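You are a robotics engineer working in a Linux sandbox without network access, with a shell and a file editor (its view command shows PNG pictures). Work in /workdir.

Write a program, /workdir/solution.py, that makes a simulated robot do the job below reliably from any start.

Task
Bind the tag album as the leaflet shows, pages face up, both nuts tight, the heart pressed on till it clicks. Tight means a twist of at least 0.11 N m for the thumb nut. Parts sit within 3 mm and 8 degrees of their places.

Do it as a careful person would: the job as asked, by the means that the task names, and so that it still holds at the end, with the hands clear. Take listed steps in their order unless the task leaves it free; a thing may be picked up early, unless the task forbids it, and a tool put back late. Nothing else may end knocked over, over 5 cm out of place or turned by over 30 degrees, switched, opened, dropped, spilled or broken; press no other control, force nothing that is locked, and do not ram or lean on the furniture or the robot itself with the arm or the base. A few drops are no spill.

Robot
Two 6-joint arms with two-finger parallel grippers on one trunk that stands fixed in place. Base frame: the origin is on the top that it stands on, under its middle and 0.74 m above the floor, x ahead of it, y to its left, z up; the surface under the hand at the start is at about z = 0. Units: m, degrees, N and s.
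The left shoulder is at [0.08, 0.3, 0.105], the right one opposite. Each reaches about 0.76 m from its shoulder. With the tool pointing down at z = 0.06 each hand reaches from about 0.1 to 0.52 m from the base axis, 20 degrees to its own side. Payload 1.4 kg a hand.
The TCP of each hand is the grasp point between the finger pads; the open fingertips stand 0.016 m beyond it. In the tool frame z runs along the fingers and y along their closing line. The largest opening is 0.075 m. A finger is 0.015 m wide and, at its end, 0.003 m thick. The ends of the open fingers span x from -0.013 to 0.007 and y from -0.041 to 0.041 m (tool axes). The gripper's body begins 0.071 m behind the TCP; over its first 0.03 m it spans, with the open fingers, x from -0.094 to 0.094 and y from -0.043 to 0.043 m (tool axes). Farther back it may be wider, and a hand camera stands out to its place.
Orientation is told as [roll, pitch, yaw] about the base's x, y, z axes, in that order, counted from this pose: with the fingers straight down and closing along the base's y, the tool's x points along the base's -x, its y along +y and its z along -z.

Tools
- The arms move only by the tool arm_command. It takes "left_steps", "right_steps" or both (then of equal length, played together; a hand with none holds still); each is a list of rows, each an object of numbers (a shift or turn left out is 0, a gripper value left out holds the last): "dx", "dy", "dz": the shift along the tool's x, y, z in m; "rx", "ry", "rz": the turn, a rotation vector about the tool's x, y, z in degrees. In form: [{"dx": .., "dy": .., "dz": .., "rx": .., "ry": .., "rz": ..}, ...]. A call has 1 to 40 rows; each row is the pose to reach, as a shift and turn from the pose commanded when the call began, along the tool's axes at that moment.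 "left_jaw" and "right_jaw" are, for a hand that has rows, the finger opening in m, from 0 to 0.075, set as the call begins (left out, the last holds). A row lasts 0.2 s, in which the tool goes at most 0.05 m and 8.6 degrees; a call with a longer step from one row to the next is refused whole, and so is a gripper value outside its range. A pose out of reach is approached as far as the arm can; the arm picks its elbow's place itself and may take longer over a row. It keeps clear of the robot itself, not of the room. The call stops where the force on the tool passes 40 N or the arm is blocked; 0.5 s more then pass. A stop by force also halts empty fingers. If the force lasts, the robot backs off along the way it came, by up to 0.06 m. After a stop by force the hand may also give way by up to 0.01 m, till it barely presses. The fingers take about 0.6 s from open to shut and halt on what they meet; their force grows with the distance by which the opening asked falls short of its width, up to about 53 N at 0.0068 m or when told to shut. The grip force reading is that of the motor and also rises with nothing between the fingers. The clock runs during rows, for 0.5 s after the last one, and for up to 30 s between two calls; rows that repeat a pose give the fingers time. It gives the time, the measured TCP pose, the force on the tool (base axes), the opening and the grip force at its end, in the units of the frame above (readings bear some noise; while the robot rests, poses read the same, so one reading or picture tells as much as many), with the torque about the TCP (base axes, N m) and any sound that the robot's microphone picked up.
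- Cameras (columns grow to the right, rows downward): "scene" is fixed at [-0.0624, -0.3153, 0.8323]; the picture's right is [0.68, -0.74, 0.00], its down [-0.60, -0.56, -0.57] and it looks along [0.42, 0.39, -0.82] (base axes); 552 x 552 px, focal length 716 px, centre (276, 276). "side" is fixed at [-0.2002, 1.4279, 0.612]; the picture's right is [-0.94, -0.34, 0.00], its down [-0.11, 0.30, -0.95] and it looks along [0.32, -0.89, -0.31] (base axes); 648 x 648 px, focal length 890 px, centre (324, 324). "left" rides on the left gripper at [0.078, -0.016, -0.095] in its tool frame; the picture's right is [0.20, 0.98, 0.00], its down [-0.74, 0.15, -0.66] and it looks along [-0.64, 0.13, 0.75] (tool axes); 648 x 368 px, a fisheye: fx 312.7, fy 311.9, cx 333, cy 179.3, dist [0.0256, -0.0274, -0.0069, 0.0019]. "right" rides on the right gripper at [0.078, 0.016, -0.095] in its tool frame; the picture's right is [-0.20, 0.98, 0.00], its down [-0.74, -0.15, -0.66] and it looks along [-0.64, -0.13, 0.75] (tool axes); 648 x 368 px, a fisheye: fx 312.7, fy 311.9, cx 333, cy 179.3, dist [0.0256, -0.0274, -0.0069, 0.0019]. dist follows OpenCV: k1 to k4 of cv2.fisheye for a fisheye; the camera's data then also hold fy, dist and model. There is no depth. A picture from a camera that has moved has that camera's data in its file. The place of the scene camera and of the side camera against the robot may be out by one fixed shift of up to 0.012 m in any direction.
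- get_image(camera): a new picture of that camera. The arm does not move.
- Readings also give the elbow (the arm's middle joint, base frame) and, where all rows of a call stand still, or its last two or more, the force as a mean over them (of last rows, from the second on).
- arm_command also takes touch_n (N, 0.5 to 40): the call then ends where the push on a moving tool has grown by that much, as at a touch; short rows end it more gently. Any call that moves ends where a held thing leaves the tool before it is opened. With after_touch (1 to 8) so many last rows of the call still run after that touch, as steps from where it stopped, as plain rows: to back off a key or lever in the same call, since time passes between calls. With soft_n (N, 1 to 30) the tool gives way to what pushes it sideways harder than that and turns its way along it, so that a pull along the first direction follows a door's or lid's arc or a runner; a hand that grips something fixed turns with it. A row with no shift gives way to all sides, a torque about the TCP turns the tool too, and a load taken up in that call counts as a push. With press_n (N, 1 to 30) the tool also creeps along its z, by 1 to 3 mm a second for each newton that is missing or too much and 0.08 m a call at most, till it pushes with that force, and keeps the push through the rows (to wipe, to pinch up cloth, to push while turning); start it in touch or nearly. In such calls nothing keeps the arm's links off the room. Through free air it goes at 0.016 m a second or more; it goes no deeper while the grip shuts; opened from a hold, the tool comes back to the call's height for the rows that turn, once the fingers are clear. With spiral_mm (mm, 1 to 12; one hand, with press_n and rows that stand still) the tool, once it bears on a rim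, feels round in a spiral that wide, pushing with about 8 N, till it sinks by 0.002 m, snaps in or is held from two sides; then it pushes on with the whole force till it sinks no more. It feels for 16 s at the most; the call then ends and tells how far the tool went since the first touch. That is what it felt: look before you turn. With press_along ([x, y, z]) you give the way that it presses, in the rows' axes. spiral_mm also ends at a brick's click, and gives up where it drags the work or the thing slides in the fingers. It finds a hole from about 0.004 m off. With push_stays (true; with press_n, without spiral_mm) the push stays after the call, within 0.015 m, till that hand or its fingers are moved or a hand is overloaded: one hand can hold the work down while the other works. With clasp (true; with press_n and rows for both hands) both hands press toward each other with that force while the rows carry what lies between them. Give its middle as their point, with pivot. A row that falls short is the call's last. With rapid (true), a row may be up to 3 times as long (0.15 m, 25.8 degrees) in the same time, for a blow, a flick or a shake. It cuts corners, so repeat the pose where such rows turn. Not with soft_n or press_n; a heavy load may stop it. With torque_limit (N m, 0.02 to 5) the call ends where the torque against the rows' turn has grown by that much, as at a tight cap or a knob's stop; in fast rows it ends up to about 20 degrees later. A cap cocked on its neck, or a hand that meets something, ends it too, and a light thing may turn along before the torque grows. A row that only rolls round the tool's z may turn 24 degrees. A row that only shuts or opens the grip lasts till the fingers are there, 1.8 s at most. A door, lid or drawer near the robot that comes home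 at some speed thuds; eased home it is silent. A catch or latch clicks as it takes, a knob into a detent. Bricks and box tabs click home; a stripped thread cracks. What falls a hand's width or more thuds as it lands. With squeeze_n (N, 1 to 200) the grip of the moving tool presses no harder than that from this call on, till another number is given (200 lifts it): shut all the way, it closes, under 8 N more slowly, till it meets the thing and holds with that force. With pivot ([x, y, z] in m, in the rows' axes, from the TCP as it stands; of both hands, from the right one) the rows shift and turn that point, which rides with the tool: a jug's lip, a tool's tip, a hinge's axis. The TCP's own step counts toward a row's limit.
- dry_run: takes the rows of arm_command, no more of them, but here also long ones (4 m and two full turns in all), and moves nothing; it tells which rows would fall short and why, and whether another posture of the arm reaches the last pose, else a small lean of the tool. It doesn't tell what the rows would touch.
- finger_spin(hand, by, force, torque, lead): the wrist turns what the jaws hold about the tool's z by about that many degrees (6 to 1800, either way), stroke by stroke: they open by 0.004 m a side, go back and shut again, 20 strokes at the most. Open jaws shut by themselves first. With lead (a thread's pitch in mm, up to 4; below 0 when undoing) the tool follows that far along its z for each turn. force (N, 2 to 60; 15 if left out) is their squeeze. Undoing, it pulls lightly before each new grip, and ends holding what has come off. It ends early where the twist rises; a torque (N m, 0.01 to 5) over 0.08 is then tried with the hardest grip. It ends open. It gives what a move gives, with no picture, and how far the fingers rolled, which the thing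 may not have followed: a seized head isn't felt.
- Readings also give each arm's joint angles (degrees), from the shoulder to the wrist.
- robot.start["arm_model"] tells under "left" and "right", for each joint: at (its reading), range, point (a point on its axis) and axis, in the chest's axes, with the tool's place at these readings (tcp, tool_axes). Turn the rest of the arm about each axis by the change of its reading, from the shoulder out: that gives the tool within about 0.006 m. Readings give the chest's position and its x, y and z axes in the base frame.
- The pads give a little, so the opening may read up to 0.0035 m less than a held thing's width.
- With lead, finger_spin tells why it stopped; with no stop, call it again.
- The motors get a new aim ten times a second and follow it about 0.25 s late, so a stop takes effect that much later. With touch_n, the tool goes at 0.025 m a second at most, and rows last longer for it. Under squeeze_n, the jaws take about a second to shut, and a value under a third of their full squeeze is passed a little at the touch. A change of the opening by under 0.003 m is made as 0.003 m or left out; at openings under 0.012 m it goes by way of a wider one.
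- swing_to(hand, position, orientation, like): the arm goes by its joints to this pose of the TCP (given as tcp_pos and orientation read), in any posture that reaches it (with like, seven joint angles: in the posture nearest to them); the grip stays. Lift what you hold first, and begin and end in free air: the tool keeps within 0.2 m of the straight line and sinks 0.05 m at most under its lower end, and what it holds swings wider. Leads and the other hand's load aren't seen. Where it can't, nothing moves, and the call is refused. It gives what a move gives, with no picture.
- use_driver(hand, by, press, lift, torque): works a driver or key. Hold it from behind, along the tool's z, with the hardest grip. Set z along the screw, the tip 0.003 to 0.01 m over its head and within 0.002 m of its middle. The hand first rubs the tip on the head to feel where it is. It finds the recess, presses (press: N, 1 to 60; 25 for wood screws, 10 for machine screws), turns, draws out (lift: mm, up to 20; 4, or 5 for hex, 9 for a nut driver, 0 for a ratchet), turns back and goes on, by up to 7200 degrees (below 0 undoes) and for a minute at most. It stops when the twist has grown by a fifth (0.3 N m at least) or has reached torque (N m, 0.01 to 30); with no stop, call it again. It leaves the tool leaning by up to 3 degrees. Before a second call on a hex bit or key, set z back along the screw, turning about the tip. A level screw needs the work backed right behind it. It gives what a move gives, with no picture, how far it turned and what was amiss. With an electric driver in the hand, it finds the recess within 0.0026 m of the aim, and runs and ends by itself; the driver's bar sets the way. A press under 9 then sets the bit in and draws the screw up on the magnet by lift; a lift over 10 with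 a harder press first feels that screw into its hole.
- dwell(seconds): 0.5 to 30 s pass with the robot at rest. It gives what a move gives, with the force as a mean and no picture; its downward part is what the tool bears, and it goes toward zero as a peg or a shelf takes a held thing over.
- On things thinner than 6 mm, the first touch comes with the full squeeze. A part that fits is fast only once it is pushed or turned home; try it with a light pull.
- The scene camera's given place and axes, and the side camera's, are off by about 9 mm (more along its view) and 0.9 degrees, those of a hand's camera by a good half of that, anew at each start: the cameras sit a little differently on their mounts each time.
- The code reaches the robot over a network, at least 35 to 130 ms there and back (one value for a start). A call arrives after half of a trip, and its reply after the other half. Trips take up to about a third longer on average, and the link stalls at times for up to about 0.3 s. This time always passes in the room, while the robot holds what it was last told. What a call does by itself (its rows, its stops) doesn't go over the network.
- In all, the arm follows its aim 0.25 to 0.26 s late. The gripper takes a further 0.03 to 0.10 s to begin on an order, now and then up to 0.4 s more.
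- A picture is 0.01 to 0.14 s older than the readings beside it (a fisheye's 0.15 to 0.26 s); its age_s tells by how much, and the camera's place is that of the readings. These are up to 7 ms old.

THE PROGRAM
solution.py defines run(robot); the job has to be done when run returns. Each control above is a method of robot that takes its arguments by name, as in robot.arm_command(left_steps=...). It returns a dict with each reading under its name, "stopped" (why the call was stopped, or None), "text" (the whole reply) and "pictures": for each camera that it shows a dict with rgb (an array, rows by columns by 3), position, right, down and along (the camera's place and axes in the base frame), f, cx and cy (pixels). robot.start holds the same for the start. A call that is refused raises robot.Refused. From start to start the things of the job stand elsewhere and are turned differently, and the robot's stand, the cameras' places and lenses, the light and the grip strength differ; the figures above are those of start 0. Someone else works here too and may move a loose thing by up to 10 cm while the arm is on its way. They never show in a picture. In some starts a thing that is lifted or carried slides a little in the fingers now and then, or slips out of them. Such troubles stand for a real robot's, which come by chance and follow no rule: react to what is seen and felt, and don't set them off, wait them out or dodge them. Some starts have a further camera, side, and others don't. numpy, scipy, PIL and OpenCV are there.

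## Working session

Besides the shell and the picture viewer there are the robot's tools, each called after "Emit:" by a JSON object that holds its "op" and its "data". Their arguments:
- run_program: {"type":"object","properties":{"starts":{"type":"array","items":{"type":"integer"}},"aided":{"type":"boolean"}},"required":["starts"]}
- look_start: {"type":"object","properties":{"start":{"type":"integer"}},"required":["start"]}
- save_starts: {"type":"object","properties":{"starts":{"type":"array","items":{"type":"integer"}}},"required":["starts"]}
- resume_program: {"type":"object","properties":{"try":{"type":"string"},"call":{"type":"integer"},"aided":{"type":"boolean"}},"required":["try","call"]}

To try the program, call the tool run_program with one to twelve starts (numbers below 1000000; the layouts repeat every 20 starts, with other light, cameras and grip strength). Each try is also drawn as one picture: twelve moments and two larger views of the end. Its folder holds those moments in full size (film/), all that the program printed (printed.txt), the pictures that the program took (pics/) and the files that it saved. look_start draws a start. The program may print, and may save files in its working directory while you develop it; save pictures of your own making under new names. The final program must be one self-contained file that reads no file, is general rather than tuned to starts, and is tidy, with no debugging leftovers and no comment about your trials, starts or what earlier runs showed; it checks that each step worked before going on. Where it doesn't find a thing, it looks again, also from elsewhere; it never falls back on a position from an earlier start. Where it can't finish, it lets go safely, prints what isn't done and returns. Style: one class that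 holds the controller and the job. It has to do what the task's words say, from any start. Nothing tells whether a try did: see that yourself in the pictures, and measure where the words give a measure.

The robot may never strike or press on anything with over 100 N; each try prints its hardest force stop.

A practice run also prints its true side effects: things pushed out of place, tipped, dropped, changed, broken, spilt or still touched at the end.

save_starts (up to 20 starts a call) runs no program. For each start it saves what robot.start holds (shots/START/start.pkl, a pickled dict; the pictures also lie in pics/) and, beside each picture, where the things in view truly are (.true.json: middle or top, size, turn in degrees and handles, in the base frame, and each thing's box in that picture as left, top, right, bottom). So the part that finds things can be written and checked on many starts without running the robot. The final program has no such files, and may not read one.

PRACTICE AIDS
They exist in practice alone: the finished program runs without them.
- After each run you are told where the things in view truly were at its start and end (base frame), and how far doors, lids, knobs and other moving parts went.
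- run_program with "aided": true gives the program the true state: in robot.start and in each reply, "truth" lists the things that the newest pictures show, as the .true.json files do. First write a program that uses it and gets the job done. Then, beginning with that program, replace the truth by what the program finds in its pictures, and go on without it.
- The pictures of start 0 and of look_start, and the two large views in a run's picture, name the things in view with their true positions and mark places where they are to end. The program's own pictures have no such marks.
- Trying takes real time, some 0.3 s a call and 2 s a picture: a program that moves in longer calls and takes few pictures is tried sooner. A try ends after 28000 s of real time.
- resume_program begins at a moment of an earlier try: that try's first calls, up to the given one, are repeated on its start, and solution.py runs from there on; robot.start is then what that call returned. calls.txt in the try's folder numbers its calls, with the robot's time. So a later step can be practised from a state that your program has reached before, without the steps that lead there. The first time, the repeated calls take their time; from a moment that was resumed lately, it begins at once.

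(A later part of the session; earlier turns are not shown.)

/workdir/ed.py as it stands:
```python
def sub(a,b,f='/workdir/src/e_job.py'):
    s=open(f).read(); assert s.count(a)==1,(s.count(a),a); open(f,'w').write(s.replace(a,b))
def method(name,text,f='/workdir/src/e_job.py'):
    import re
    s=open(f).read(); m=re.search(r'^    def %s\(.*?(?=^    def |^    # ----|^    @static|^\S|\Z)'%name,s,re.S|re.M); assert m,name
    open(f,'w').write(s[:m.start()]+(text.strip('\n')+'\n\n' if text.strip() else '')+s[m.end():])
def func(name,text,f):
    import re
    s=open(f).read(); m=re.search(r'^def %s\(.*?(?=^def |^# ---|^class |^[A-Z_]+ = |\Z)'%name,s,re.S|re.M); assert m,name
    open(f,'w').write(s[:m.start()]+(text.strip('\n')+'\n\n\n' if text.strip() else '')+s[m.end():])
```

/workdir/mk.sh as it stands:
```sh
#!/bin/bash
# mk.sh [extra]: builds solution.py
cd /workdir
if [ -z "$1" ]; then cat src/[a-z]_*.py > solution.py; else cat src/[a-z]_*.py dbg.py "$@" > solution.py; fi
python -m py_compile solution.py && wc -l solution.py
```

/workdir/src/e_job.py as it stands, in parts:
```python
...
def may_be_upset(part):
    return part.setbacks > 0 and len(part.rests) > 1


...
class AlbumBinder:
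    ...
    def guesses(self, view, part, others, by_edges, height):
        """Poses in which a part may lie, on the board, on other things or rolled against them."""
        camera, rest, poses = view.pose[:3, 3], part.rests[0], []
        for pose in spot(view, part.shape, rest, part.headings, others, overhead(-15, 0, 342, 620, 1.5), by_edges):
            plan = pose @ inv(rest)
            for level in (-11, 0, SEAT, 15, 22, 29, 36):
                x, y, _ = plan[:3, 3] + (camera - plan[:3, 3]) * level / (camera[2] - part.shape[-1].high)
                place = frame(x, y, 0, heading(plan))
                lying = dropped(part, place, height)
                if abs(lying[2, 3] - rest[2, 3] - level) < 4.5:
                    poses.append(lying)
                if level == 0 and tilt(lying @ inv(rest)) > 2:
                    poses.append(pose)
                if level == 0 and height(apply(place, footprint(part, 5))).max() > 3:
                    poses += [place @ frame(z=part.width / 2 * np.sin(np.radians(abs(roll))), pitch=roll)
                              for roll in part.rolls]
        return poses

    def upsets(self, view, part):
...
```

View /workdir/v/a.png

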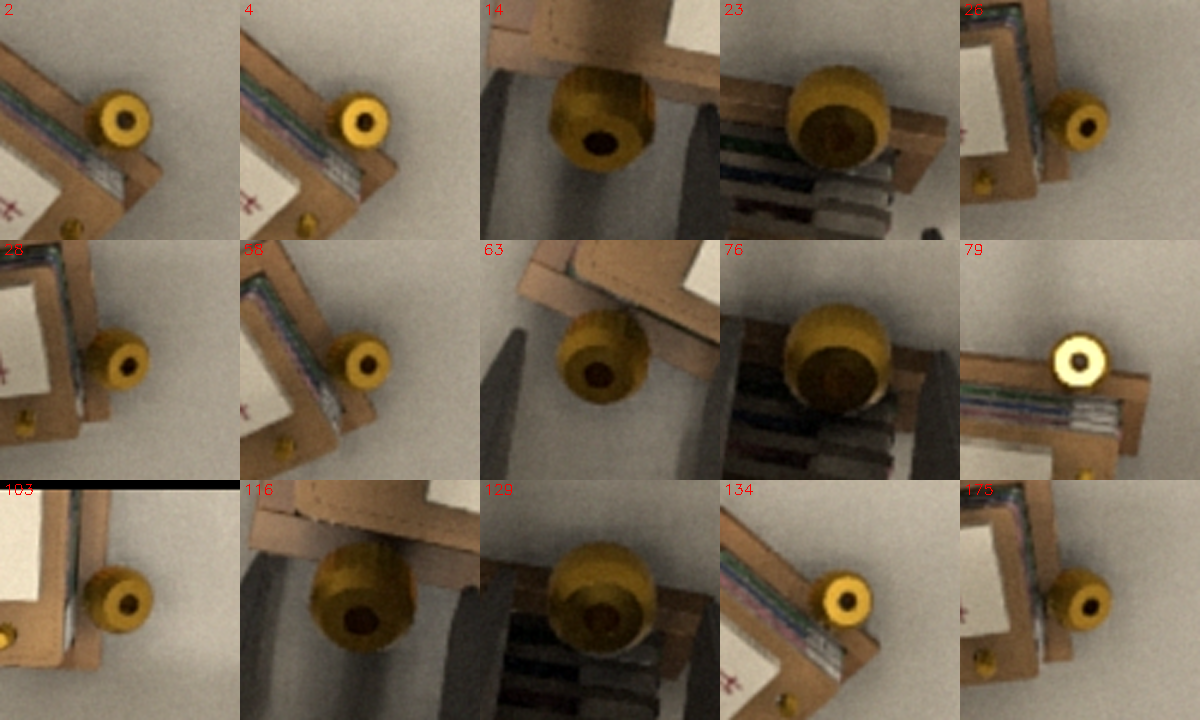

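```bash
cd /workdir; cat ts.py; cat > e16.py <<'P'
from ed import *
sub('''                              for roll in part.rolls]
        return poses
''','''                              for roll in part.rolls]
        return poses + [pose @ part.rests[1] for pose in poses if part.is_round and may_be_upset(part)]
''')
P
python e16.py; python ts.py 058_start25 13 2 4 14 23 26 28 58 63 76 79 103 116 129 134 175
```

```text
# ts.py RUN part_index n n ...: offline search
from devlib import *
import sys,time,pickle
run=sys.argv[1]; h=int(sys.argv[2]); E={e['n']:e for e in entries(run)}
for n in map(int,sys.argv[3:]):
    e=E[n]; v=getview(run,e); b=things(e); t=b.things[h]; t.pose=None; t.setbacks=1; t0=time.time()
    r=b.search(v,t); P=t.pose
    print(n,r,None if P is None else (P[:3,3].round(1),Rotation.from_matrix((P@inv(rest_of(t)))[:3,:3]).as_euler('ZYX',degrees=True).round(1),round(b.see(v,t),2),[r is rest_of(t) for r in t.rests].index(True)),'%.1fs'%(time.time()-t0))
2 True (array([-22.1,  72.7,  15. ]), array([  2. ,  -4.8, -21.1]), np.float64(1.11), 1) 8.0s
4 True (array([-22.3,  72.8,  15.6]), array([  2.2,  -4.7, -21.6]), np.float64(1.14), 1) 5.5s
14 True (array([-22.5,  73. ,  14.4]), array([  5.5,   3.6, -27.3]), np.float64(1.06), 1) 6.0s
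23 False None 2.9s
26 True (array([-22.1,  72.6,  15. ]), array([  1.4,  -2.9, -22.1]), np.float64(1.0), 1) 7.1s
28 True (array([-23.7,  67.1,   4.3]), array([ -2.5,   5.7, -24.7]), np.float64(0.89), 0) 7.3s
58 True (array([-22.2,  72.5,  15.1]), array([  2.1,  -4.6, -21.8]), np.float64(1.03), 1) 7.0s
63 True (array([-22.1,  65.8,   5.4]), array([  0.7,  -1.3, -29.3]), np.float64(0.85), 0) 6.0s
76 False None 4.4s
79 False None 2.6s
103 True (array([-22.7,  65.9,   4.8]), array([ -1.1,   2. , -30.3]), np.float64(1.01), 0) 6.2s
116 True (array([-22.2,  72.9,  15.1]), array([ -0.7,  -0. , -27.7]), np.float64(0.93), 1) 6.2s
129 False None 2.8s
134 True (array([-22.1,  73.1,  15.4]), array([  2.2,  -4.7, -21.6]), np.float64(1.18), 1) 5.5s
175 True (array([-23.8,  67.6,   4.1]), array([ -3. ,   6.9, -25.1]), np.float64(0.95), 0) 6.3s
```

```bash
cd /workdir; awk 'length>120{print FILENAME": "FNR}' src/*.py; rm -f nutviews.pkl; df -h . | tail -1; cat ex10.py; ./mk.sh ex10.py
```

```text
/dev/vda        252G  8.2G   73G  11% /
VERBOSE=False
def main(b):
    b.run()
1952 solution.py
```

Emit:
{"op": "run_program", "data": {"starts": [56,58,60,63,65,68,69,70,72,73,74,75]}}

```text
start 56: the program ran to its end; ended at 1486 s after 606 calls; force stops 0; side effects: none; picture: runs/059_start56/film.png
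truly, at the start (base frame, m): spine strip middle [0.257, -0.045, 0.021], turned 0.0 degrees; album page middle [0.327, 0.27, 0.022], turned -90.0 degrees; spine strip middle [0.257, -0.091, 0.021], turned 0.0 degrees; album page middle [0.227, 0.27, 0.022], turned -90.0 degrees; spine strip middle [0.257, -0.137, 0.021], turned 0.0 degrees; album page middle [0.422, 0.27, 0.022], turned -90.0 degrees; spine strip middle [0.257, -0.183, 0.021], turned 0.0 degrees; album front cover middle [0.417, -0.125, 0.023], turned -90.0 degrees; thumb nut middle [0.343, 0.125, 0.017], turned 48.0 degrees; thumb nut middle [0.462, 0.009, 0.017], turned 92.0 degrees; heart brad middle [0.423, 0.116, 0.018], turned -5.0 degrees; folded teal t-shirt middle [0.282, -0.334, 0.03], turned -89.0 degrees; folded teal t-shirt middle [0.288, -0.329, 0.01], turned -91.0 degrees; yellow t-shirt middle [0.314, 0.483, 0.037], its own corners (two of the hem, then the upper outer ends) [[0.328, 0.434, 0.005], [0.268, 0.452, 0.006], [0.227, 0.481, 0.005], [0.327, 0.518, 0.006]], the middle of its top edge [0.268, 0.465, 0.051], 18% lying open; t-shirt basket middle [0.302, 0.48, 0.033], turned 0.0 degrees; album kit board middle [0.322, 0.07, 0.01], turned -90.0 degrees
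truly, at the end (base frame, m): spine strip middle [0.306, 0.07, 0.015], turned -90.0 degrees; album page middle [0.287, 0.07, 0.021], turned -90.0 degrees; spine strip middle [0.306, 0.07, 0.022], turned -90.0 degrees; album page middle [0.287, 0.069, 0.028], turned -90.0 degrees; spine strip middle [0.306, 0.069, 0.029], turned -90.0 degrees; album page middle [0.287, 0.07, 0.035], turned -90.0 degrees; spine strip middle [0.306, 0.069, 0.036], turned 90.0 degrees; album front cover middle [0.287, 0.069, 0.043], turned -90.0 degrees; thumb nut middle [0.306, 0.11, 0.047], turned -42.0 degrees; thumb nut middle [0.306, 0.03, 0.047], turned 110.0 degrees; heart brad middle [0.279, 0.038, 0.049], turned -91.0 degrees; folded teal t-shirt middle [0.282, -0.334, 0.03], turned -89.0 degrees; yellow t-shirt middle [0.314, 0.483, 0.037], its own corners (two of the hem, then the upper outer ends) [[0.328, 0.434, 0.005], [0.268, 0.452, 0.006], [0.227, 0.481, 0.005], [0.327, 0.518, 0.006]], the middle of its top edge [0.268, 0.465, 0.051], 18% lying open; folded teal t-shirt middle [0.288, -0.329, 0.01], turned -91.0 degrees; t-shirt basket middle [0.302, 0.48, 0.033], turned 0.0 degrees; album back cover middle [0.287, 0.07, 0.029], turned -90.0 degrees
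Setback: the left arm was stopped: stopped in row 5 (left hand): the held thing left the tool; the commanded p
Setback: the right arm was stopped: stopped in row 8 (right hand): the held thing left the tool; the commanded
Setback: the thumb nut is not where it was seen [417].
The album is bound.
cpu 101.474923262 t 1485.4

start 58: the program ran to its end; ended at 1528 s after 609 calls; force stops 0; side effects: none; picture: runs/059_start58/film.png
truly, at the start (base frame, m): spine strip middle [0.257, -0.095, 0.021], turned 0.0 degrees; album page middle [0.327, 0.22, 0.022], turned -90.0 degrees; spine strip middle [0.257, -0.141, 0.021], turned 0.0 degrees; album page middle [0.227, 0.22, 0.022], turned -90.0 degrees; spine strip middle [0.257, -0.187, 0.021], turned 0.0 degrees; album page middle [0.422, 0.22, 0.022], turned -90.0 degrees; spine strip middle [0.257, -0.233, 0.021], turned 0.0 degrees; album front cover middle [0.417, -0.175, 0.023], turned -90.0 degrees; thumb nut middle [0.384, 0.045, 0.017], turned -135.0 degrees; thumb nut middle [0.45, -0.021, 0.017], turned 137.0 degrees; heart brad middle [0.331, 0.129, 0.018], turned -146.0 degrees; folded teal t-shirt middle [0.282, -0.384, 0.03], turned -89.0 degrees; yellow t-shirt middle [0.314, 0.433, 0.037], its own corners (two of the hem, then the upper outer ends) [[0.328, 0.384, 0.005], [0.268, 0.402, 0.006], [0.227, 0.431, 0.005], [0.327, 0.468, 0.006]], the middle of its top edge [0.268, 0.415, 0.051], 18% lying open; folded teal t-shirt middle [0.288, -0.379, 0.01], turned -91.0 degrees; t-shirt basket middle [0.302, 0.43, 0.033], turned 0.0 degrees; album kit board middle [0.322, 0.02, 0.01], turned -90.0 degrees
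truly, at the end (base frame, m): spine strip middle [0.306, 0.02, 0.015], turned 89.0 degrees; album page middle [0.287, 0.02, 0.021], turned -91.0 degrees; spine strip middle [0.306, 0.019, 0.022], turned 89.0 degrees; album page middle [0.287, 0.021, 0.028], turned -91.0 degrees; spine strip middle [0.306, 0.02, 0.029], turned 90.0 degrees; album page middle [0.287, 0.02, 0.035], turned -90.0 degrees; spine strip middle [0.306, 0.02, 0.036], turned 90.0 degrees; album front cover middle [0.287, 0.021, 0.043], turned -91.0 degrees; thumb nut middle [0.306, 0.06, 0.047], turned -138.0 degrees; thumb nut middle [0.306, -0.02, 0.047], turned -14.0 degrees; heart brad middle [0.278, -0.01, 0.049], turned -90.0 degrees; folded teal t-shirt middle [0.282, -0.384, 0.03], turned -89.0 degrees; yellow t-shirt middle [0.314, 0.433, 0.037], its own corners (two of the hem, then the upper outer ends) [[0.328, 0.384, 0.005], [0.268, 0.402, 0.006], [0.227, 0.431, 0.005], [0.327, 0.468, 0.006]], the middle of its top edge [0.268, 0.415, 0.051], 18% lying open; folded teal t-shirt middle [0.288, -0.379, 0.01], turned -91.0 degrees; t-shirt basket middle [0.302, 0.43, 0.033], turned 0.0 degrees; album back cover middle [0.287, 0.02, 0.029], turned -90.0 degrees
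Setback: the spine strip does not lie flat on the stack [211].
The album is bound.
cpu 79.378063484 t 1527.9

start 60: the program ran to its end; ended at 1821 s after 709 calls; force stops 0; side effects: none; picture: runs/059_start60/film.png
truly, at the start (base frame, m): spine strip middle [0.307, -0.045, 0.021], turned 0.0 degrees; album page middle [0.377, 0.27, 0.022], turned -90.0 degrees; spine strip middle [0.307, -0.091, 0.021], turned 0.0 degrees; album page middle [0.277, 0.27, 0.022], turned -90.0 degrees; spine strip middle [0.307, -0.137, 0.021], turned 0.0 degrees; album page middle [0.472, 0.27, 0.022], turned -90.0 degrees; spine strip middle [0.307, -0.183, 0.021], turned 0.0 degrees; album front cover middle [0.467, -0.125, 0.023], turned -90.0 degrees; thumb nut middle [0.415, -0.004, 0.017], turned -146.0 degrees; thumb nut middle [0.505, 0.083, 0.017], turned 89.0 degrees; heart brad middle [0.417, 0.07, 0.018], turned 41.0 degrees; folded teal t-shirt middle [0.332, -0.334, 0.03], turned -89.0 degrees; folded teal t-shirt middle [0.338, -0.329, 0.01], turned -91.0 degrees; yellow t-shirt middle [0.364, 0.483, 0.037], its own corners (two of the hem, then the upper outer ends) [[0.378, 0.434, 0.005], [0.318, 0.452, 0.006], [0.277, 0.481, 0.005], [0.377, 0.518, 0.006]], the middle of its top edge [0.318, 0.465, 0.051], 18% lying open; t-shirt basket middle [0.352, 0.48, 0.033], turned 0.0 degrees; album kit board middle [0.372, 0.07, 0.01], turned -90.0 degrees
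truly, at the end (base frame, m): spine strip middle [0.357, 0.07, 0.016], turned -91.0 degrees; album page middle [0.338, 0.071, 0.024], turned -91.0 degrees; spine strip middle [0.357, 0.07, 0.023], turned -91.0 degrees; album page middle [0.339, 0.07, 0.031], turned -91.0 degrees; spine strip middle [0.358, 0.07, 0.03], turned 89.0 degrees; album page middle [0.339, 0.07, 0.037], turned -91.0 degrees; spine strip middle [0.358, 0.07, 0.037], turned 89.0 degrees; album front cover middle [0.341, 0.07, 0.045], turned -91.0 degrees; thumb nut middle [0.359, 0.03, 0.048], turned -108.0 degrees; thumb nut middle [0.36, 0.11, 0.048], turned 97.0 degrees; heart brad middle [0.333, 0.039, 0.053], turned -91.0 degrees; folded teal t-shirt middle [0.332, -0.334, 0.03], turned -89.0 degrees; folded teal t-shirt middle [0.338, -0.329, 0.01], turned -91.0 degrees; yellow t-shirt middle [0.364, 0.483, 0.037], its own corners (two of the hem, then the upper outer ends) [[0.378, 0.434, 0.005], [0.318, 0.452, 0.006], [0.277, 0.481, 0.005], [0.377, 0.518, 0.006]], the middle of its top edge [0.318, 0.465, 0.051], 18% lying open; t-shirt basket middle [0.352, 0.48, 0.033], turned 0.0 degrees; album back cover middle [0.339, 0.07, 0.032], turned -91.0 degrees
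Setback: the thumb nut is not where it was seen [246].
Setback: the heart is not where it was seen [554].
Setback: the heart is not where it was seen [578].
Setback: the right camera cannot make out the kit [609].
Setback: the right camera cannot make out the kit [616].
Setback: the right camera cannot make out the kit [625].
Setback: the heart lies otherwise than it seemed [632].
solution.py:1555: UserWarning: Gimbal lock detected. Setting third angle to zero since it is not possible to uniquely determine all angles.
  self.take(part, detour)
The album is bound.
cpu 218.181997206 t 1821.4

start 63: the program ran to its end; ended at 1543 s after 592 calls; force stops 0; side effects: none; picture: runs/059_start63/film.png
truly, at the start (base frame, m): spine strip middle [0.257, -0.045, 0.021], turned 0.0 degrees; album page middle [0.327, 0.27, 0.022], turned -90.0 degrees; spine strip middle [0.257, -0.091, 0.021], turned 0.0 degrees; album page middle [0.227, 0.27, 0.022], turned -90.0 degrees; spine strip middle [0.257, -0.137, 0.021], turned 0.0 degrees; album page middle [0.422, 0.27, 0.022], turned -90.0 degrees; spine strip middle [0.257, -0.183, 0.021], turned 0.0 degrees; album front cover middle [0.417, -0.125, 0.023], turned -90.0 degrees; thumb nut middle [0.38, 0.162, 0.017], turned -80.0 degrees; thumb nut middle [0.341, -0.091, 0.017], turned 103.0 degrees; heart brad middle [0.46, 0.146, 0.018], turned -24.0 degrees; folded teal t-shirt middle [0.282, -0.334, 0.03], turned -89.0 degrees; folded teal t-shirt middle [0.288, -0.329, 0.01], turned -91.0 degrees; yellow t-shirt middle [0.314, 0.483, 0.037], its own corners (two of the hem, then the upper outer ends) [[0.328, 0.434, 0.005], [0.268, 0.452, 0.006], [0.227, 0.481, 0.005], [0.327, 0.518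, 0.006]], the middle of its top edge [0.268, 0.465, 0.051], 18% lying open; t-shirt basket middle [0.302, 0.48, 0.033], turned 0.0 degrees; album kit board middle [0.322, 0.07, 0.01], turned -90.0 degrees
truly, at the end (base frame, m): spine strip middle [0.306, 0.07, 0.015], turned -90.0 degrees; album page middle [0.287, 0.07, 0.021], turned -90.0 degrees; spine strip middle [0.306, 0.07, 0.022], turned -90.0 degrees; album page middle [0.287, 0.07, 0.028], turned -90.0 degrees; spine strip middle [0.306, 0.07, 0.029], turned 90.0 degrees; album page middle [0.287, 0.07, 0.035], turned -90.0 degrees; spine strip middle [0.306, 0.07, 0.036], turned 90.0 degrees; album front cover middle [0.287, 0.07, 0.043], turned -90.0 degrees; thumb nut middle [0.306, 0.11, 0.047], turned -75.0 degrees; thumb nut middle [0.306, 0.03, 0.047], turned 173.0 degrees; heart brad middle [0.279, 0.039, 0.049], turned -91.0 degrees; folded teal t-shirt middle [0.282, -0.334, 0.03], turned -89.0 degrees; yellow t-shirt middle [0.314, 0.483, 0.037], its own corners (two of the hem, then the upper outer ends) [[0.328, 0.434, 0.005], [0.268, 0.452, 0.006], [0.227, 0.481, 0.005], [0.327, 0.518, 0.006]], the middle of its top edge [0.268, 0.465, 0.051], 18% lying open; folded teal t-shirt middle [0.288, -0.329, 0.01], turned -91.0 degrees; t-shirt basket middle [0.302, 0.48, 0.033], turned 0.0 degrees; album back cover middle [0.287, 0.07, 0.029], turned -90.0 degrees
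Setback: the thumb nut has shifted in the fingers [381].
Setback: the thumb nut has shifted in the fingers [410].
The album is bound.
cpu 113.649903584 t 1542.6

start 65: the program ran to its end; ended at 1413 s after 722 calls; force stops 0; side effects: none; picture: runs/059_start65/film.png
truly, at the start (base frame, m): spine strip middle [0.207, 0.005, 0.021], turned 0.0 degrees; album page middle [0.277, 0.32, 0.022], turned -90.0 degrees; spine strip middle [0.207, -0.041, 0.021], turned 0.0 degrees; album page middle [0.177, 0.32, 0.022], turned -90.0 degrees; spine strip middle [0.207, -0.087, 0.021], turned 0.0 degrees; album page middle [0.372, 0.32, 0.022], turned -90.0 degrees; spine strip middle [0.207, -0.133, 0.021], turned 0.0 degrees; album front cover middle [0.367, -0.075, 0.023], turned -90.0 degrees; thumb nut middle [0.389, 0.024, 0.017], turned 120.0 degrees; thumb nut middle [0.405, 0.214, 0.017], turned 19.0 degrees; heart brad middle [0.299, -0.012, 0.018], turned 43.0 degrees; folded teal t-shirt middle [0.232, -0.284, 0.03], turned -89.0 degrees; folded teal t-shirt middle [0.238, -0.279, 0.01], turned -91.0 degrees; album leaflet middle [0.542, 0.12, 0.133], turned -90.0 degrees; album kit board middle [0.272, 0.12, 0.01], turned -90.0 degrees; album back cover middle [0.237, 0.12, 0.029], turned -90.0 degrees
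truly, at the end (base frame, m): spine strip middle [0.257, 0.12, 0.015], turned 90.0 degrees; album page middle [0.237, 0.12, 0.021], turned -90.0 degrees; spine strip middle [0.256, 0.119, 0.022], turned 90.0 degrees; album page middle [0.238, 0.12, 0.028], turned -90.0 degrees; spine strip middle [0.256, 0.12, 0.029], turned 90.0 degrees; album page middle [0.237, 0.12, 0.035], turned -90.0 degrees; spine strip middle [0.256, 0.119, 0.036], turned 90.0 degrees; album front cover middle [0.237, 0.12, 0.043], turned -90.0 degrees; thumb nut middle [0.256, 0.08, 0.047], turned 139.0 degrees; thumb nut middle [0.256, 0.16, 0.047], turned 31.0 degrees; heart brad middle [0.228, 0.089, 0.049], turned -92.0 degrees; folded teal t-shirt middle [0.232, -0.284, 0.03], turned -89.0 degrees; folded teal t-shirt middle [0.238, -0.279, 0.01], turned -91.0 degrees; yellow t-shirt middle [0.264, 0.533, 0.037], its own corners (two of the hem, then the upper outer ends) [[0.278, 0.484, 0.005], [0.218, 0.502, 0.006], [0.177, 0.531, 0.005], [0.277, 0.568, 0.006]], the middle of its top edge [0.218, 0.515, 0.051], 18% lying open; t-shirt basket middle [0.252, 0.53, 0.033], turned 0.0 degrees; album back cover middle [0.237, 0.12, 0.029], turned -90.0 degrees
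The album is bound.
cpu 98.17059567 t 1412.7

start 68: the program ran to its end; ended at 1517 s after 628 calls; force stops 0; side effects: none; picture: runs/059_start68/film.png
truly, at the start (base frame, m): spine strip middle [0.257, -0.095, 0.021], turned 0.0 degrees; album page middle [0.327, 0.22, 0.022], turned -90.0 degrees; spine strip middle [0.257, -0.141, 0.021], turned 0.0 degrees; album page middle [0.227, 0.22, 0.022], turned -90.0 degrees; spine strip middle [0.257, -0.187, 0.021], turned 0.0 degrees; album page middle [0.422, 0.22, 0.022], turned -90.0 degrees; spine strip middle [0.257, -0.233, 0.021], turned 0.0 degrees; album front cover middle [0.417, -0.175, 0.023], turned -90.0 degrees; thumb nut middle [0.397, -0.006, 0.017], turned -129.0 degrees; thumb nut middle [0.433, -0.08, 0.017], turned -164.0 degrees; heart brad middle [0.454, -0.033, 0.018], turned -125.0 degrees; folded teal t-shirt middle [0.282, -0.384, 0.03], turned -89.0 degrees; yellow t-shirt middle [0.314, 0.433, 0.037], its own corners (two of the hem, then the upper outer ends) [[0.328, 0.384, 0.005], [0.268, 0.402, 0.006], [0.227, 0.431, 0.005], [0.327, 0.468, 0.006]], the middle of its top edge [0.268, 0.415, 0.051], 18% lying open; folded teal t-shirt middle [0.288, -0.379, 0.01], turned -91.0 degrees; t-shirt basket middle [0.302, 0.43, 0.033], turned 0.0 degrees; album kit board middle [0.322, 0.02, 0.01], turned -90.0 degrees
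truly, at the end (base frame, m): album page middle [0.287, 0.02, 0.021], turned -90.0 degrees; spine strip middle [0.306, 0.02, 0.022], turned 90.0 degrees; album page middle [0.288, 0.019, 0.028], turned -90.0 degrees; spine strip middle [0.306, 0.02, 0.029], turned 90.0 degrees; album page middle [0.287, 0.02, 0.035], turned -90.0 degrees; spine strip middle [0.306, 0.02, 0.036], turned 90.0 degrees; album front cover middle [0.287, 0.02, 0.043], turned -90.0 degrees; thumb nut middle [0.306, -0.02, 0.047], turned -108.0 degrees; thumb nut middle [0.306, 0.06, 0.047], turned -115.0 degrees; heart brad middle [0.279, -0.011, 0.049], turned -90.0 degrees; folded teal t-shirt middle [0.282, -0.384, 0.03], turned -89.0 degrees; yellow t-shirt middle [0.314, 0.433, 0.037], its own corners (two of the hem, then the upper outer ends) [[0.328, 0.384, 0.005], [0.268, 0.402, 0.006], [0.227, 0.431, 0.005], [0.327, 0.468, 0.006]], the middle of its top edge [0.268, 0.415, 0.051], 18% lying open; folded teal t-shirt middle [0.288, -0.379, 0.01], turned -91.0 degrees; t-shirt basket middle [0.302, 0.43, 0.033], turned 0.0 degrees; red tape gun middle [0.111, 0.72, 0.029], turned 0.0 degrees; album back cover middle [0.287, 0.02, 0.029], turned -90.0 degrees
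Setback: the thumb nut is not where it was seen [256].
The album is bound.
cpu 99.669480719 t 1516.9

start 69: the program ran to its end; ended at 1295 s after 577 calls; force stops 0; side effects: none; picture: runs/059_start69/film.png
truly, at the start (base frame, m): spine strip middle [0.207, 0.005, 0.021], turned 0.0 degrees; album page middle [0.277, 0.32, 0.022], turned -90.0 degrees; spine strip middle [0.207, -0.041, 0.021], turned 0.0 degrees; album page middle [0.177, 0.32, 0.022], turned -90.0 degrees; spine strip middle [0.207, -0.087, 0.021], turned 0.0 degrees; album page middle [0.372, 0.32, 0.022], turned -90.0 degrees; spine strip middle [0.207, -0.133, 0.021], turned 0.0 degrees; album front cover middle [0.367, -0.075, 0.023], turned -90.0 degrees; thumb nut middle [0.403, 0.134, 0.017], turned -44.0 degrees; thumb nut middle [0.296, -0.005, 0.017], turned 125.0 degrees; heart brad middle [0.292, 0.057, 0.018], turned 112.0 degrees; folded teal t-shirt middle [0.232, -0.284, 0.03], turned -89.0 degrees; folded teal t-shirt middle [0.238, -0.279, 0.01], turned -91.0 degrees; album leaflet middle [0.539, 0.113, 0.133], turned -90.0 degrees; album kit board middle [0.272, 0.12, 0.01], turned -90.0 degrees; album back cover middle [0.237, 0.12, 0.029], turned -90.0 degrees
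truly, at the end (base frame, m): spine strip middle [0.256, 0.12, 0.015], turned -90.0 degrees; album page middle [0.238, 0.12, 0.021], turned -90.0 degrees; spine strip middle [0.256, 0.121, 0.022], turned -90.0 degrees; album page middle [0.238, 0.12, 0.028], turned -90.0 degrees; spine strip middle [0.256, 0.121, 0.029], turned 90.0 degrees; album page middle [0.237, 0.12, 0.035], turned -90.0 degrees; spine strip middle [0.256, 0.12, 0.036], turned 90.0 degrees; album front cover middle [0.237, 0.12, 0.043], turned -90.0 degrees; thumb nut middle [0.256, 0.16, 0.047], turned -29.0 degrees; thumb nut middle [0.256, 0.08, 0.047], turned 156.0 degrees; heart brad middle [0.229, 0.089, 0.049], turned -91.0 degrees; folded teal t-shirt middle [0.232, -0.284, 0.03], turned -89.0 degrees; yellow t-shirt middle [0.264, 0.533, 0.037], its own corners (two of the hem, then the upper outer ends) [[0.278, 0.484, 0.005], [0.218, 0.502, 0.006], [0.177, 0.531, 0.005], [0.277, 0.568, 0.006]], the middle of its top edge [0.218, 0.515, 0.051], 18% lying open; folded teal t-shirt middle [0.238, -0.279, 0.01], turned -91.0 degrees; t-shirt basket middle [0.252, 0.53, 0.033], turned 0.0 degrees; album back cover middle [0.237, 0.12, 0.029], turned -90.0 degrees
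The album is bound.
cpu 77.462783779 t 1294.7

start 70: the program ran to its end; ended at 1565 s after 633 calls; force stops 0; side effects: none; picture: runs/059_start70/film.png
truly, at the start (base frame, m): spine strip middle [0.257, -0.095, 0.021], turned 0.0 degrees; album page middle [0.327, 0.22, 0.022], turned -90.0 degrees; spine strip middle [0.257, -0.141, 0.021], turned 0.0 degrees; album page middle [0.227, 0.22, 0.022], turned -90.0 degrees; spine strip middle [0.257, -0.187, 0.021], turned 0.0 degrees; album page middle [0.422, 0.22, 0.022], turned -90.0 degrees; spine strip middle [0.257, -0.233, 0.021], turned 0.0 degrees; album front cover middle [0.417, -0.175, 0.023], turned -90.0 degrees; thumb nut middle [0.463, 0.06, 0.017], turned -21.0 degrees; thumb nut middle [0.383, -0.026, 0.017], turned 140.0 degrees; heart brad middle [0.403, 0.083, 0.018], turned 135.0 degrees; folded teal t-shirt middle [0.282, -0.384, 0.03], turned -89.0 degrees; yellow t-shirt middle [0.314, 0.433, 0.037], its own corners (two of the hem, then the upper outer ends) [[0.328, 0.384, 0.005], [0.268, 0.402, 0.006], [0.227, 0.431, 0.005], [0.327, 0.468, 0.006]], the middle of its top edge [0.268, 0.415, 0.051], 18% lying open; folded teal t-shirt middle [0.288, -0.379, 0.01], turned -91.0 degrees; t-shirt basket middle [0.302, 0.43, 0.033], turned 0.0 degrees; album kit board middle [0.322, 0.02, 0.01], turned -90.0 degrees
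truly, at the end (base frame, m): spine strip middle [0.306, 0.02, 0.015], turned 90.0 degrees; album page middle [0.287, 0.02, 0.021], turned -90.0 degrees; spine strip middle [0.306, 0.02, 0.022], turned 90.0 degrees; album page middle [0.287, 0.02, 0.028], turned -90.0 degrees; spine strip middle [0.306, 0.02, 0.029], turned 90.0 degrees; album page middle [0.287, 0.02, 0.035], turned -90.0 degrees; spine strip middle [0.306, 0.02, 0.036], turned 90.0 degrees; album front cover middle [0.287, 0.02, 0.043], turned -90.0 degrees; thumb nut middle [0.306, 0.06, 0.047], turned -21.0 degrees; thumb nut middle [0.306, -0.02, 0.047], turned 153.0 degrees; heart brad middle [0.279, -0.011, 0.049], turned -91.0 degrees; folded teal t-shirt middle [0.282, -0.384, 0.03], turned -89.0 degrees; yellow t-shirt middle [0.314, 0.433, 0.037], its own corners (two of the hem, then the upper outer ends) [[0.328, 0.384, 0.005], [0.268, 0.402, 0.006], [0.227, 0.431, 0.005], [0.327, 0.468, 0.006]], the middle of its top edge [0.268, 0.415, 0.051], 18% lying open; t-shirt basket middle [0.302, 0.43, 0.033], turned 0.0 degrees; folded teal t-shirt middle [0.288, -0.379, 0.01], turned -91.0 degrees; album back cover middle [0.287, 0.02, 0.029], turned -90.0 degrees
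Setback: the left arm was stopped: stopped in row 20 (left hand): the held thing left the tool; the commanded 
The album is bound.
cpu 108.133391279 t 1564.6

start 72: the program ran to its end; ended at 1320 s after 544 calls; force stops 0; side effects: none; picture: runs/059_start72/film.png
truly, at the start (base frame, m): spine strip middle [0.207, 0.005, 0.021], turned 0.0 degrees; album page middle [0.277, 0.32, 0.022], turned -90.0 degrees; spine strip middle [0.207, -0.041, 0.021], turned 0.0 degrees; album page middle [0.177, 0.32, 0.022], turned -90.0 degrees; spine strip middle [0.207, -0.087, 0.021], turned 0.0 degrees; album page middle [0.372, 0.32, 0.022], turned -90.0 degrees; spine strip middle [0.207, -0.133, 0.021], turned 0.0 degrees; album front cover middle [0.367, -0.075, 0.023], turned -90.0 degrees; thumb nut middle [0.354, 0.07, 0.017], turned -90.0 degrees; thumb nut middle [0.307, -0.028, 0.017], turned -145.0 degrees; heart brad middle [0.284, 0.221, 0.018], turned -177.0 degrees; folded teal t-shirt middle [0.232, -0.284, 0.03], turned -89.0 degrees; folded teal t-shirt middle [0.238, -0.279, 0.01], turned -91.0 degrees; album leaflet middle [0.536, 0.104, 0.133], turned -90.0 degrees; album kit board middle [0.272, 0.12, 0.01], turned -90.0 degrees; album back cover middle [0.237, 0.12, 0.029], turned -90.0 degrees
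truly, at the end (base frame, m): spine strip middle [0.256, 0.12, 0.015], turned -90.0 degrees; album page middle [0.237, 0.119, 0.021], turned -91.0 degrees; spine strip middle [0.256, 0.119, 0.022], turned -91.0 degrees; album page middle [0.237, 0.119, 0.028], turned -91.0 degrees; spine strip middle [0.256, 0.119, 0.029], turned -91.0 degrees; album page middle [0.237, 0.119, 0.035], turned -91.0 degrees; spine strip middle [0.256, 0.119, 0.036], turned 89.0 degrees; album front cover middle [0.237, 0.119, 0.043], turned -91.0 degrees; thumb nut middle [0.256, 0.159, 0.047], turned -80.0 degrees; thumb nut middle [0.256, 0.079, 0.047], turned -113.0 degrees; heart brad middle [0.229, 0.088, 0.049], turned -92.0 degrees; folded teal t-shirt middle [0.232, -0.284, 0.03], turned -89.0 degrees; folded teal t-shirt middle [0.238, -0.279, 0.01], turned -91.0 degrees; yellow t-shirt middle [0.264, 0.533, 0.037], its own corners (two of the hem, then the upper outer ends) [[0.278, 0.484, 0.005], [0.218, 0.502, 0.006], [0.177, 0.531, 0.005], [0.277, 0.568, 0.006]], the middle of its top edge [0.218, 0.515, 0.051], 18% lying open; t-shirt basket middle [0.252, 0.53, 0.033], turned 0.0 degrees; album back cover middle [0.237, 0.12, 0.029], turned -90.0 degrees
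Setback: the left arm was stopped: stopped in row 7 (left hand): the held thing left the tool; the commanded p
The album is bound.
cpu 92.764421086 t 1320.2

start 73: the program ran to its end; ended at 1422 s after 569 calls; force stops 0; side effects: none; picture: runs/059_start73/film.png
truly, at the start (base frame, m): spine strip middle [0.257, -0.045, 0.021], turned 0.0 degrees; album page middle [0.327, 0.27, 0.022], turned -90.0 degrees; spine strip middle [0.257, -0.091, 0.021], turned 0.0 degrees; album page middle [0.227, 0.27, 0.022], turned -90.0 degrees; spine strip middle [0.257, -0.137, 0.021], turned 0.0 degrees; album page middle [0.422, 0.27, 0.022], turned -90.0 degrees; spine strip middle [0.257, -0.183, 0.021], turned 0.0 degrees; album front cover middle [0.417, -0.125, 0.023], turned -90.0 degrees; thumb nut middle [0.345, -0.084, 0.017], turned -150.0 degrees; thumb nut middle [0.423, 0.1, 0.017], turned 111.0 degrees; heart brad middle [0.383, 0.087, 0.018], turned -80.0 degrees; folded teal t-shirt middle [0.282, -0.334, 0.03], turned -89.0 degrees; folded teal t-shirt middle [0.288, -0.329, 0.01], turned -91.0 degrees; yellow t-shirt middle [0.314, 0.483, 0.037], its own corners (two of the hem, then the upper outer ends) [[0.328, 0.434, 0.005], [0.268, 0.452, 0.006], [0.227, 0.481, 0.005], [0.327, 0.518, 0.006]], the middle of its top edge [0.268, 0.465, 0.051], 18% lying open; t-shirt basket middle [0.302, 0.48, 0.033], turned 0.0 degrees; album kit board middle [0.322, 0.07, 0.01], turned -90.0 degrees
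truly, at the end (base frame, m): spine strip middle [0.306, 0.07, 0.015], turned -90.0 degrees; album page middle [0.287, 0.07, 0.021], turned -90.0 degrees; spine strip middle [0.306, 0.069, 0.022], turned -90.0 degrees; album page middle [0.287, 0.07, 0.028], turned -90.0 degrees; spine strip middle [0.306, 0.07, 0.029], turned 90.0 degrees; album page middle [0.287, 0.07, 0.035], turned -90.0 degrees; spine strip middle [0.306, 0.069, 0.036], turned 90.0 degrees; album front cover middle [0.287, 0.07, 0.043], turned -91.0 degrees; thumb nut middle [0.306, 0.03, 0.047], turned -142.0 degrees; thumb nut middle [0.306, 0.11, 0.047], turned 125.0 degrees; heart brad middle [0.279, 0.039, 0.049], turned -91.0 degrees; folded teal t-shirt middle [0.282, -0.334, 0.03], turned -89.0 degrees; yellow t-shirt middle [0.314, 0.483, 0.037], its own corners (two of the hem, then the upper outer ends) [[0.328, 0.434, 0.005], [0.268, 0.452, 0.006], [0.227, 0.481, 0.005], [0.327, 0.518, 0.006]], the middle of its top edge [0.268, 0.465, 0.051], 18% lying open; folded teal t-shirt middle [0.288, -0.329, 0.01], turned -91.0 degrees; t-shirt basket middle [0.302, 0.48, 0.033], turned 0.0 degrees; album back cover middle [0.287, 0.07, 0.029], turned -90.0 degrees
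Setback: the thumb nut is not where it was seen [268].
The album is bound.
cpu 92.182982658 t 1422.4

start 74: the program ran to its end; ended at 1455 s after 572 calls; force stops 0; side effects: none; picture: runs/059_start74/film.png
truly, at the start (base frame, m): spine strip middle [0.307, 0.005, 0.021], turned 0.0 degrees; album page middle [0.377, 0.32, 0.022], turned -90.0 degrees; spine strip middle [0.307, -0.041, 0.021], turned 0.0 degrees; album page middle [0.277, 0.32, 0.022], turned -90.0 degrees; spine strip middle [0.307, -0.087, 0.021], turned 0.0 degrees; album page middle [0.472, 0.32, 0.022], turned -90.0 degrees; spine strip middle [0.307, -0.133, 0.021], turned 0.0 degrees; album front cover middle [0.467, -0.075, 0.023], turned -90.0 degrees; thumb nut middle [0.39, 0.096, 0.017], turned 5.0 degrees; thumb nut middle [0.511, 0.111, 0.017], turned 96.0 degrees; heart brad middle [0.449, 0.064, 0.018], turned 70.0 degrees; folded teal t-shirt middle [0.332, -0.284, 0.03], turned -89.0 degrees; folded teal t-shirt middle [0.338, -0.279, 0.01], turned -91.0 degrees; album kit board middle [0.372, 0.12, 0.01], turned -90.0 degrees; album back cover middle [0.337, 0.12, 0.029], turned -90.0 degrees; yellow t-shirt middle [0.364, 0.533, 0.037], its own corners (two of the hem, then the upper outer ends) [[0.378, 0.484, 0.005], [0.318, 0.502, 0.006], [0.277, 0.531, 0.005], [0.377, 0.568, 0.006]], the middle of its top edge [0.318, 0.515, 0.051], 18% lying open
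truly, at the end (base frame, m): spine strip middle [0.356, 0.12, 0.015], turned -91.0 degrees; album page middle [0.337, 0.12, 0.021], turned -91.0 degrees; spine strip middle [0.356, 0.12, 0.022], turned -91.0 degrees; album page middle [0.337, 0.12, 0.028], turned -91.0 degrees; spine strip middle [0.356, 0.12, 0.029], turned -91.0 degrees; album page middle [0.337, 0.12, 0.035], turned -91.0 degrees; spine strip middle [0.356, 0.12, 0.036], turned -91.0 degrees; album front cover middle [0.337, 0.12, 0.043], turned -91.0 degrees; thumb nut middle [0.356, 0.16, 0.047], turned 4.0 degrees; thumb nut middle [0.356, 0.08, 0.047], turned -100.0 degrees; heart brad middle [0.329, 0.089, 0.049], turned -95.0 degrees; folded teal t-shirt middle [0.332, -0.284, 0.03], turned -89.0 degrees; folded teal t-shirt middle [0.338, -0.279, 0.01], turned -91.0 degrees; yellow t-shirt middle [0.364, 0.533, 0.037], its own corners (two of the hem, then the upper outer ends) [[0.378, 0.484, 0.005], [0.318, 0.502, 0.006], [0.277, 0.531, 0.005], [0.377, 0.568, 0.006]], the middle of its top edge [0.318, 0.515, 0.051], 18% lying open; t-shirt basket middle [0.352, 0.53, 0.033], turned 0.0 degrees; album back cover middle [0.337, 0.12, 0.029], turned -90.0 degrees
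The album is bound.
cpu 81.070465115 t 1454.9

start 75: the program ran to its end; ended at 1541 s after 610 calls; force stops 0; side effects: none; picture: runs/059_start75/film.png
truly, at the start (base frame, m): spine strip middle [0.257, -0.145, 0.021], turned 0.0 degrees; album page middle [0.327, 0.17, 0.022], turned -90.0 degrees; spine strip middle [0.257, -0.191, 0.021], turned 0.0 degrees; album page middle [0.227, 0.17, 0.022], turned -90.0 degrees; spine strip middle [0.257, -0.237, 0.021], turned 0.0 degrees; album page middle [0.422, 0.17, 0.022], turned -90.0 degrees; spine strip middle [0.257, -0.283, 0.021], turned 0.0 degrees; album front cover middle [0.417, -0.225, 0.023], turned -90.0 degrees; thumb nut middle [0.47, -0.176, 0.017], turned -83.0 degrees; thumb nut middle [0.308, 0.07, 0.017], turned 51.0 degrees; heart brad middle [0.396, 0.016, 0.018], turned -144.0 degrees; yellow t-shirt middle [0.314, 0.383, 0.037], its own corners (two of the hem, then the upper outer ends) [[0.328, 0.334, 0.005], [0.268, 0.352, 0.006], [0.227, 0.381, 0.005], [0.327, 0.418, 0.006]], the middle of its top edge [0.268, 0.365, 0.051], 18% lying open; t-shirt basket middle [0.302, 0.38, 0.033], turned 0.0 degrees; folded teal t-shirt middle [0.282, -0.434, 0.03], turned -89.0 degrees; folded teal t-shirt middle [0.288, -0.429, 0.01], turned -91.0 degrees; album kit board middle [0.322, -0.03, 0.01], turned -90.0 degrees
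truly, at the end (base frame, m): spine strip middle [0.306, -0.03, 0.015], turned 90.0 degrees; album page middle [0.287, -0.03, 0.021], turned -90.0 degrees; spine strip middle [0.306, -0.03, 0.022], turned 90.0 degrees; album page middle [0.288, -0.03, 0.028], turned -90.0 degrees; spine strip middle [0.306, -0.03, 0.029], turned 90.0 degrees; album page middle [0.287, -0.03, 0.035], turned -90.0 degrees; spine strip middle [0.306, -0.03, 0.036], turned 90.0 degrees; album front cover middle [0.288, -0.03, 0.043], turned -90.0 degrees; thumb nut middle [0.306, -0.07, 0.047], turned -22.0 degrees; thumb nut middle [0.306, 0.01, 0.047], turned 78.0 degrees; heart brad middle [0.279, -0.061, 0.049], turned -90.0 degrees; yellow t-shirt middle [0.314, 0.383, 0.037], its own corners (two of the hem, then the upper outer ends) [[0.328, 0.334, 0.005], [0.268, 0.352, 0.006], [0.227, 0.381, 0.005], [0.327, 0.418, 0.006]], the middle of its top edge [0.268, 0.365, 0.051], 18% lying open; folded teal t-shirt middle [0.282, -0.434, 0.03], turned -89.0 degrees; t-shirt basket middle [0.302, 0.38, 0.033], turned 0.0 degrees; folded teal t-shirt middle [0.288, -0.429, 0.01], turned -91.0 degrees; album back cover middle [0.287, -0.03, 0.029], turned -90.0 degrees
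Setback: the right arm was stopped: stopped in row 14 (right hand): the held thing left the tool; the commande
The album is bound.
cpu 89.951773329 t 1541.2
```

```bash
cd /workdir; sed -n '/== thumb nut/,$p' runs/059_start60/debug.txt | cut -c1-200
```

```text
== thumb nut call 236 t 578
  search 239 thumb nut (array([133.26,  12.4 ,   0.  ]), 0, 0, 'rest', 0)
TAKE 244 thumb nut left 36 [ 0. -0. 20.] [90.  0.  0.] ()
  search 246 thumb nut None
Setback: the thumb nut is not where it was seen [246].
  search 250 thumb nut (array([88.1 , 89.93,  0.  ]), 0, 0, 'rest', 0)
  search 252 thumb nut (array([88.18, 89.87,  0.  ]), 0, 0, 'rest', 0)
TAKE 257 thumb nut left 36 [ 0.  0. 20.] [-120.    0.    0.] ()
  search 263 thumb nut (array([87.85, 90.39,  0.  ]), 0, 0, 'rest', 0)
  stroke 368 left 31 z 32.1 free 0.05 [0.18 0.31 0.14]
== thumb nut call 374 t 938
  search 377 thumb nut (array([ 43.82, -74.01,   0.  ]), 0, 0, 'rest', 0)
TAKE 386 thumb nut left 36 [-0.  0. 20.] [-150.    0.    0.] ()
  stroke 518 left 31 z 31.9 free 0.05 [0.16 0.25 0.29]
== heart call 520 t 1268
  search 522 heart (array([46.49, -1.31,  5.3 ]), 132, 0, 'rest', 0)
TAKE 531 heart left 43 [-4.8  9.8 18. ] [134.  39.   0.] ()
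LAYBY 545 heart [45.  85.   5.3] -45.00000000000001
   [548 arm_command] stopped in row 3 (left hand): the force on the tool changed by as much as was asked; the commanded pose now lies on the row's line, as far along as the tool got | left joints allo
TAKE 552 heart left 43 [-1.1 -0.  19.7] [  0. -26.  -0.] ()
  search 554 heart (array([90.02, 31.77,  5.3 ]), 128, 0, 'rest', 0)
Setback: the heart is not where it was seen [554].
  search 557 heart (array([90.05, 31.86,  5.3 ]), 127, 0, 'rest', 0)
TAKE 561 heart left 43 [-2.9  7.9 19.7] [-46. -26.   0.] ()
  search 566 heart (array([89.8, 32.3,  5.3]), 128, 0, 'rest', 0)
LAYBY 569 heart [75.  85.   5.3] 0.0
   [572 arm_command] stopped in row 3 (left hand): the force on the tool changed by as much as was asked; the commanded pose now lies on the row's line, as far along as the tool got | left joints allo
TAKE 576 heart left 43 [-1.1  0.  19.7] [  0. -26.   0.] ()
  search 578 heart (array([86.93, 85.44, 12.12]), -156, 0, 'rest', 2)
Setback: the heart is not where it was seen [578].
TAKE 584 heart left 43 [-8.3  0.   1.4] [180. -77. 180.] ()
  search 592 heart (array([87.04, 85.62, 12.12]), 150, 0, 'rest', 2)
LAYBY 595 heart [75.   87.   12.12] -89.99999999999999
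TAKE 602 heart right 43 [-6.1 -0.  14.7] [180.  43.   0.] ()
Setback: the right camera cannot make out the kit [609].
TAKE 612 heart right 43 [-6.1 -0.  14.7] [180.  43.   0.] ()
Setback: the right camera cannot make out the kit [616].
TAKE 619 heart right 43 [-6.1 -0.  14.7] [180.  43.   0.] ()
Setback: the right camera cannot make out the kit [625].
TAKE 628 heart right 43 [-6.1 -0.  14.7] [180.  43.   0.] ()
  search 632 heart (array([71.08, 79.01, 12.13]), -154, 0, 'rest', 2)
Setback: the heart lies otherwise than it seemed [632].
TAKE 637 heart left 43 [-6.9 -0.  11.7] [  0. -59.  -0.] ()
  search 643 heart (array([71.05, 89.81, 12.12]), 76, 0, 'rest', 2)
Setback: the heart lies otherwise than it seemed [643].
TAKE 648 heart left 43 [-7.5  0.   4.5] [  0. -90.   0.] ()
  search 653 heart (array([71.18, 89.7 , 12.12]), 82, 0, 'rest', 2)
LAYBY 656 heart [75.   83.   12.12] 89.99999999999999
TAKE 663 heart left 43 [-6.9  0.  11.7] [  0. -59.   0.] ()
  search 667 heart (array([76.1 , 82.34, 12.12]), 67, 0, 'rest', 2)
LAYBY 670 heart [75.   86.    5.31] -89.99999999999999
  search 677 heart (array([76.49, 86.19,  5.3 ]), -95, 0, 'rest', 0)
TAKE 679 heart left 43 [-1.1 -0.  19.7] [ -0. -26.   0.] ()
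  search 683 heart (array([76.48, 86.16,  5.3 ]), -94, 0, 'rest', 0)
   [704 arm_command] None | left joints allow a turn about the tool's z of: [170.0, -70.0] / heard: snap
The album is bound.
cpu 218.181997206 t 1821.4
```

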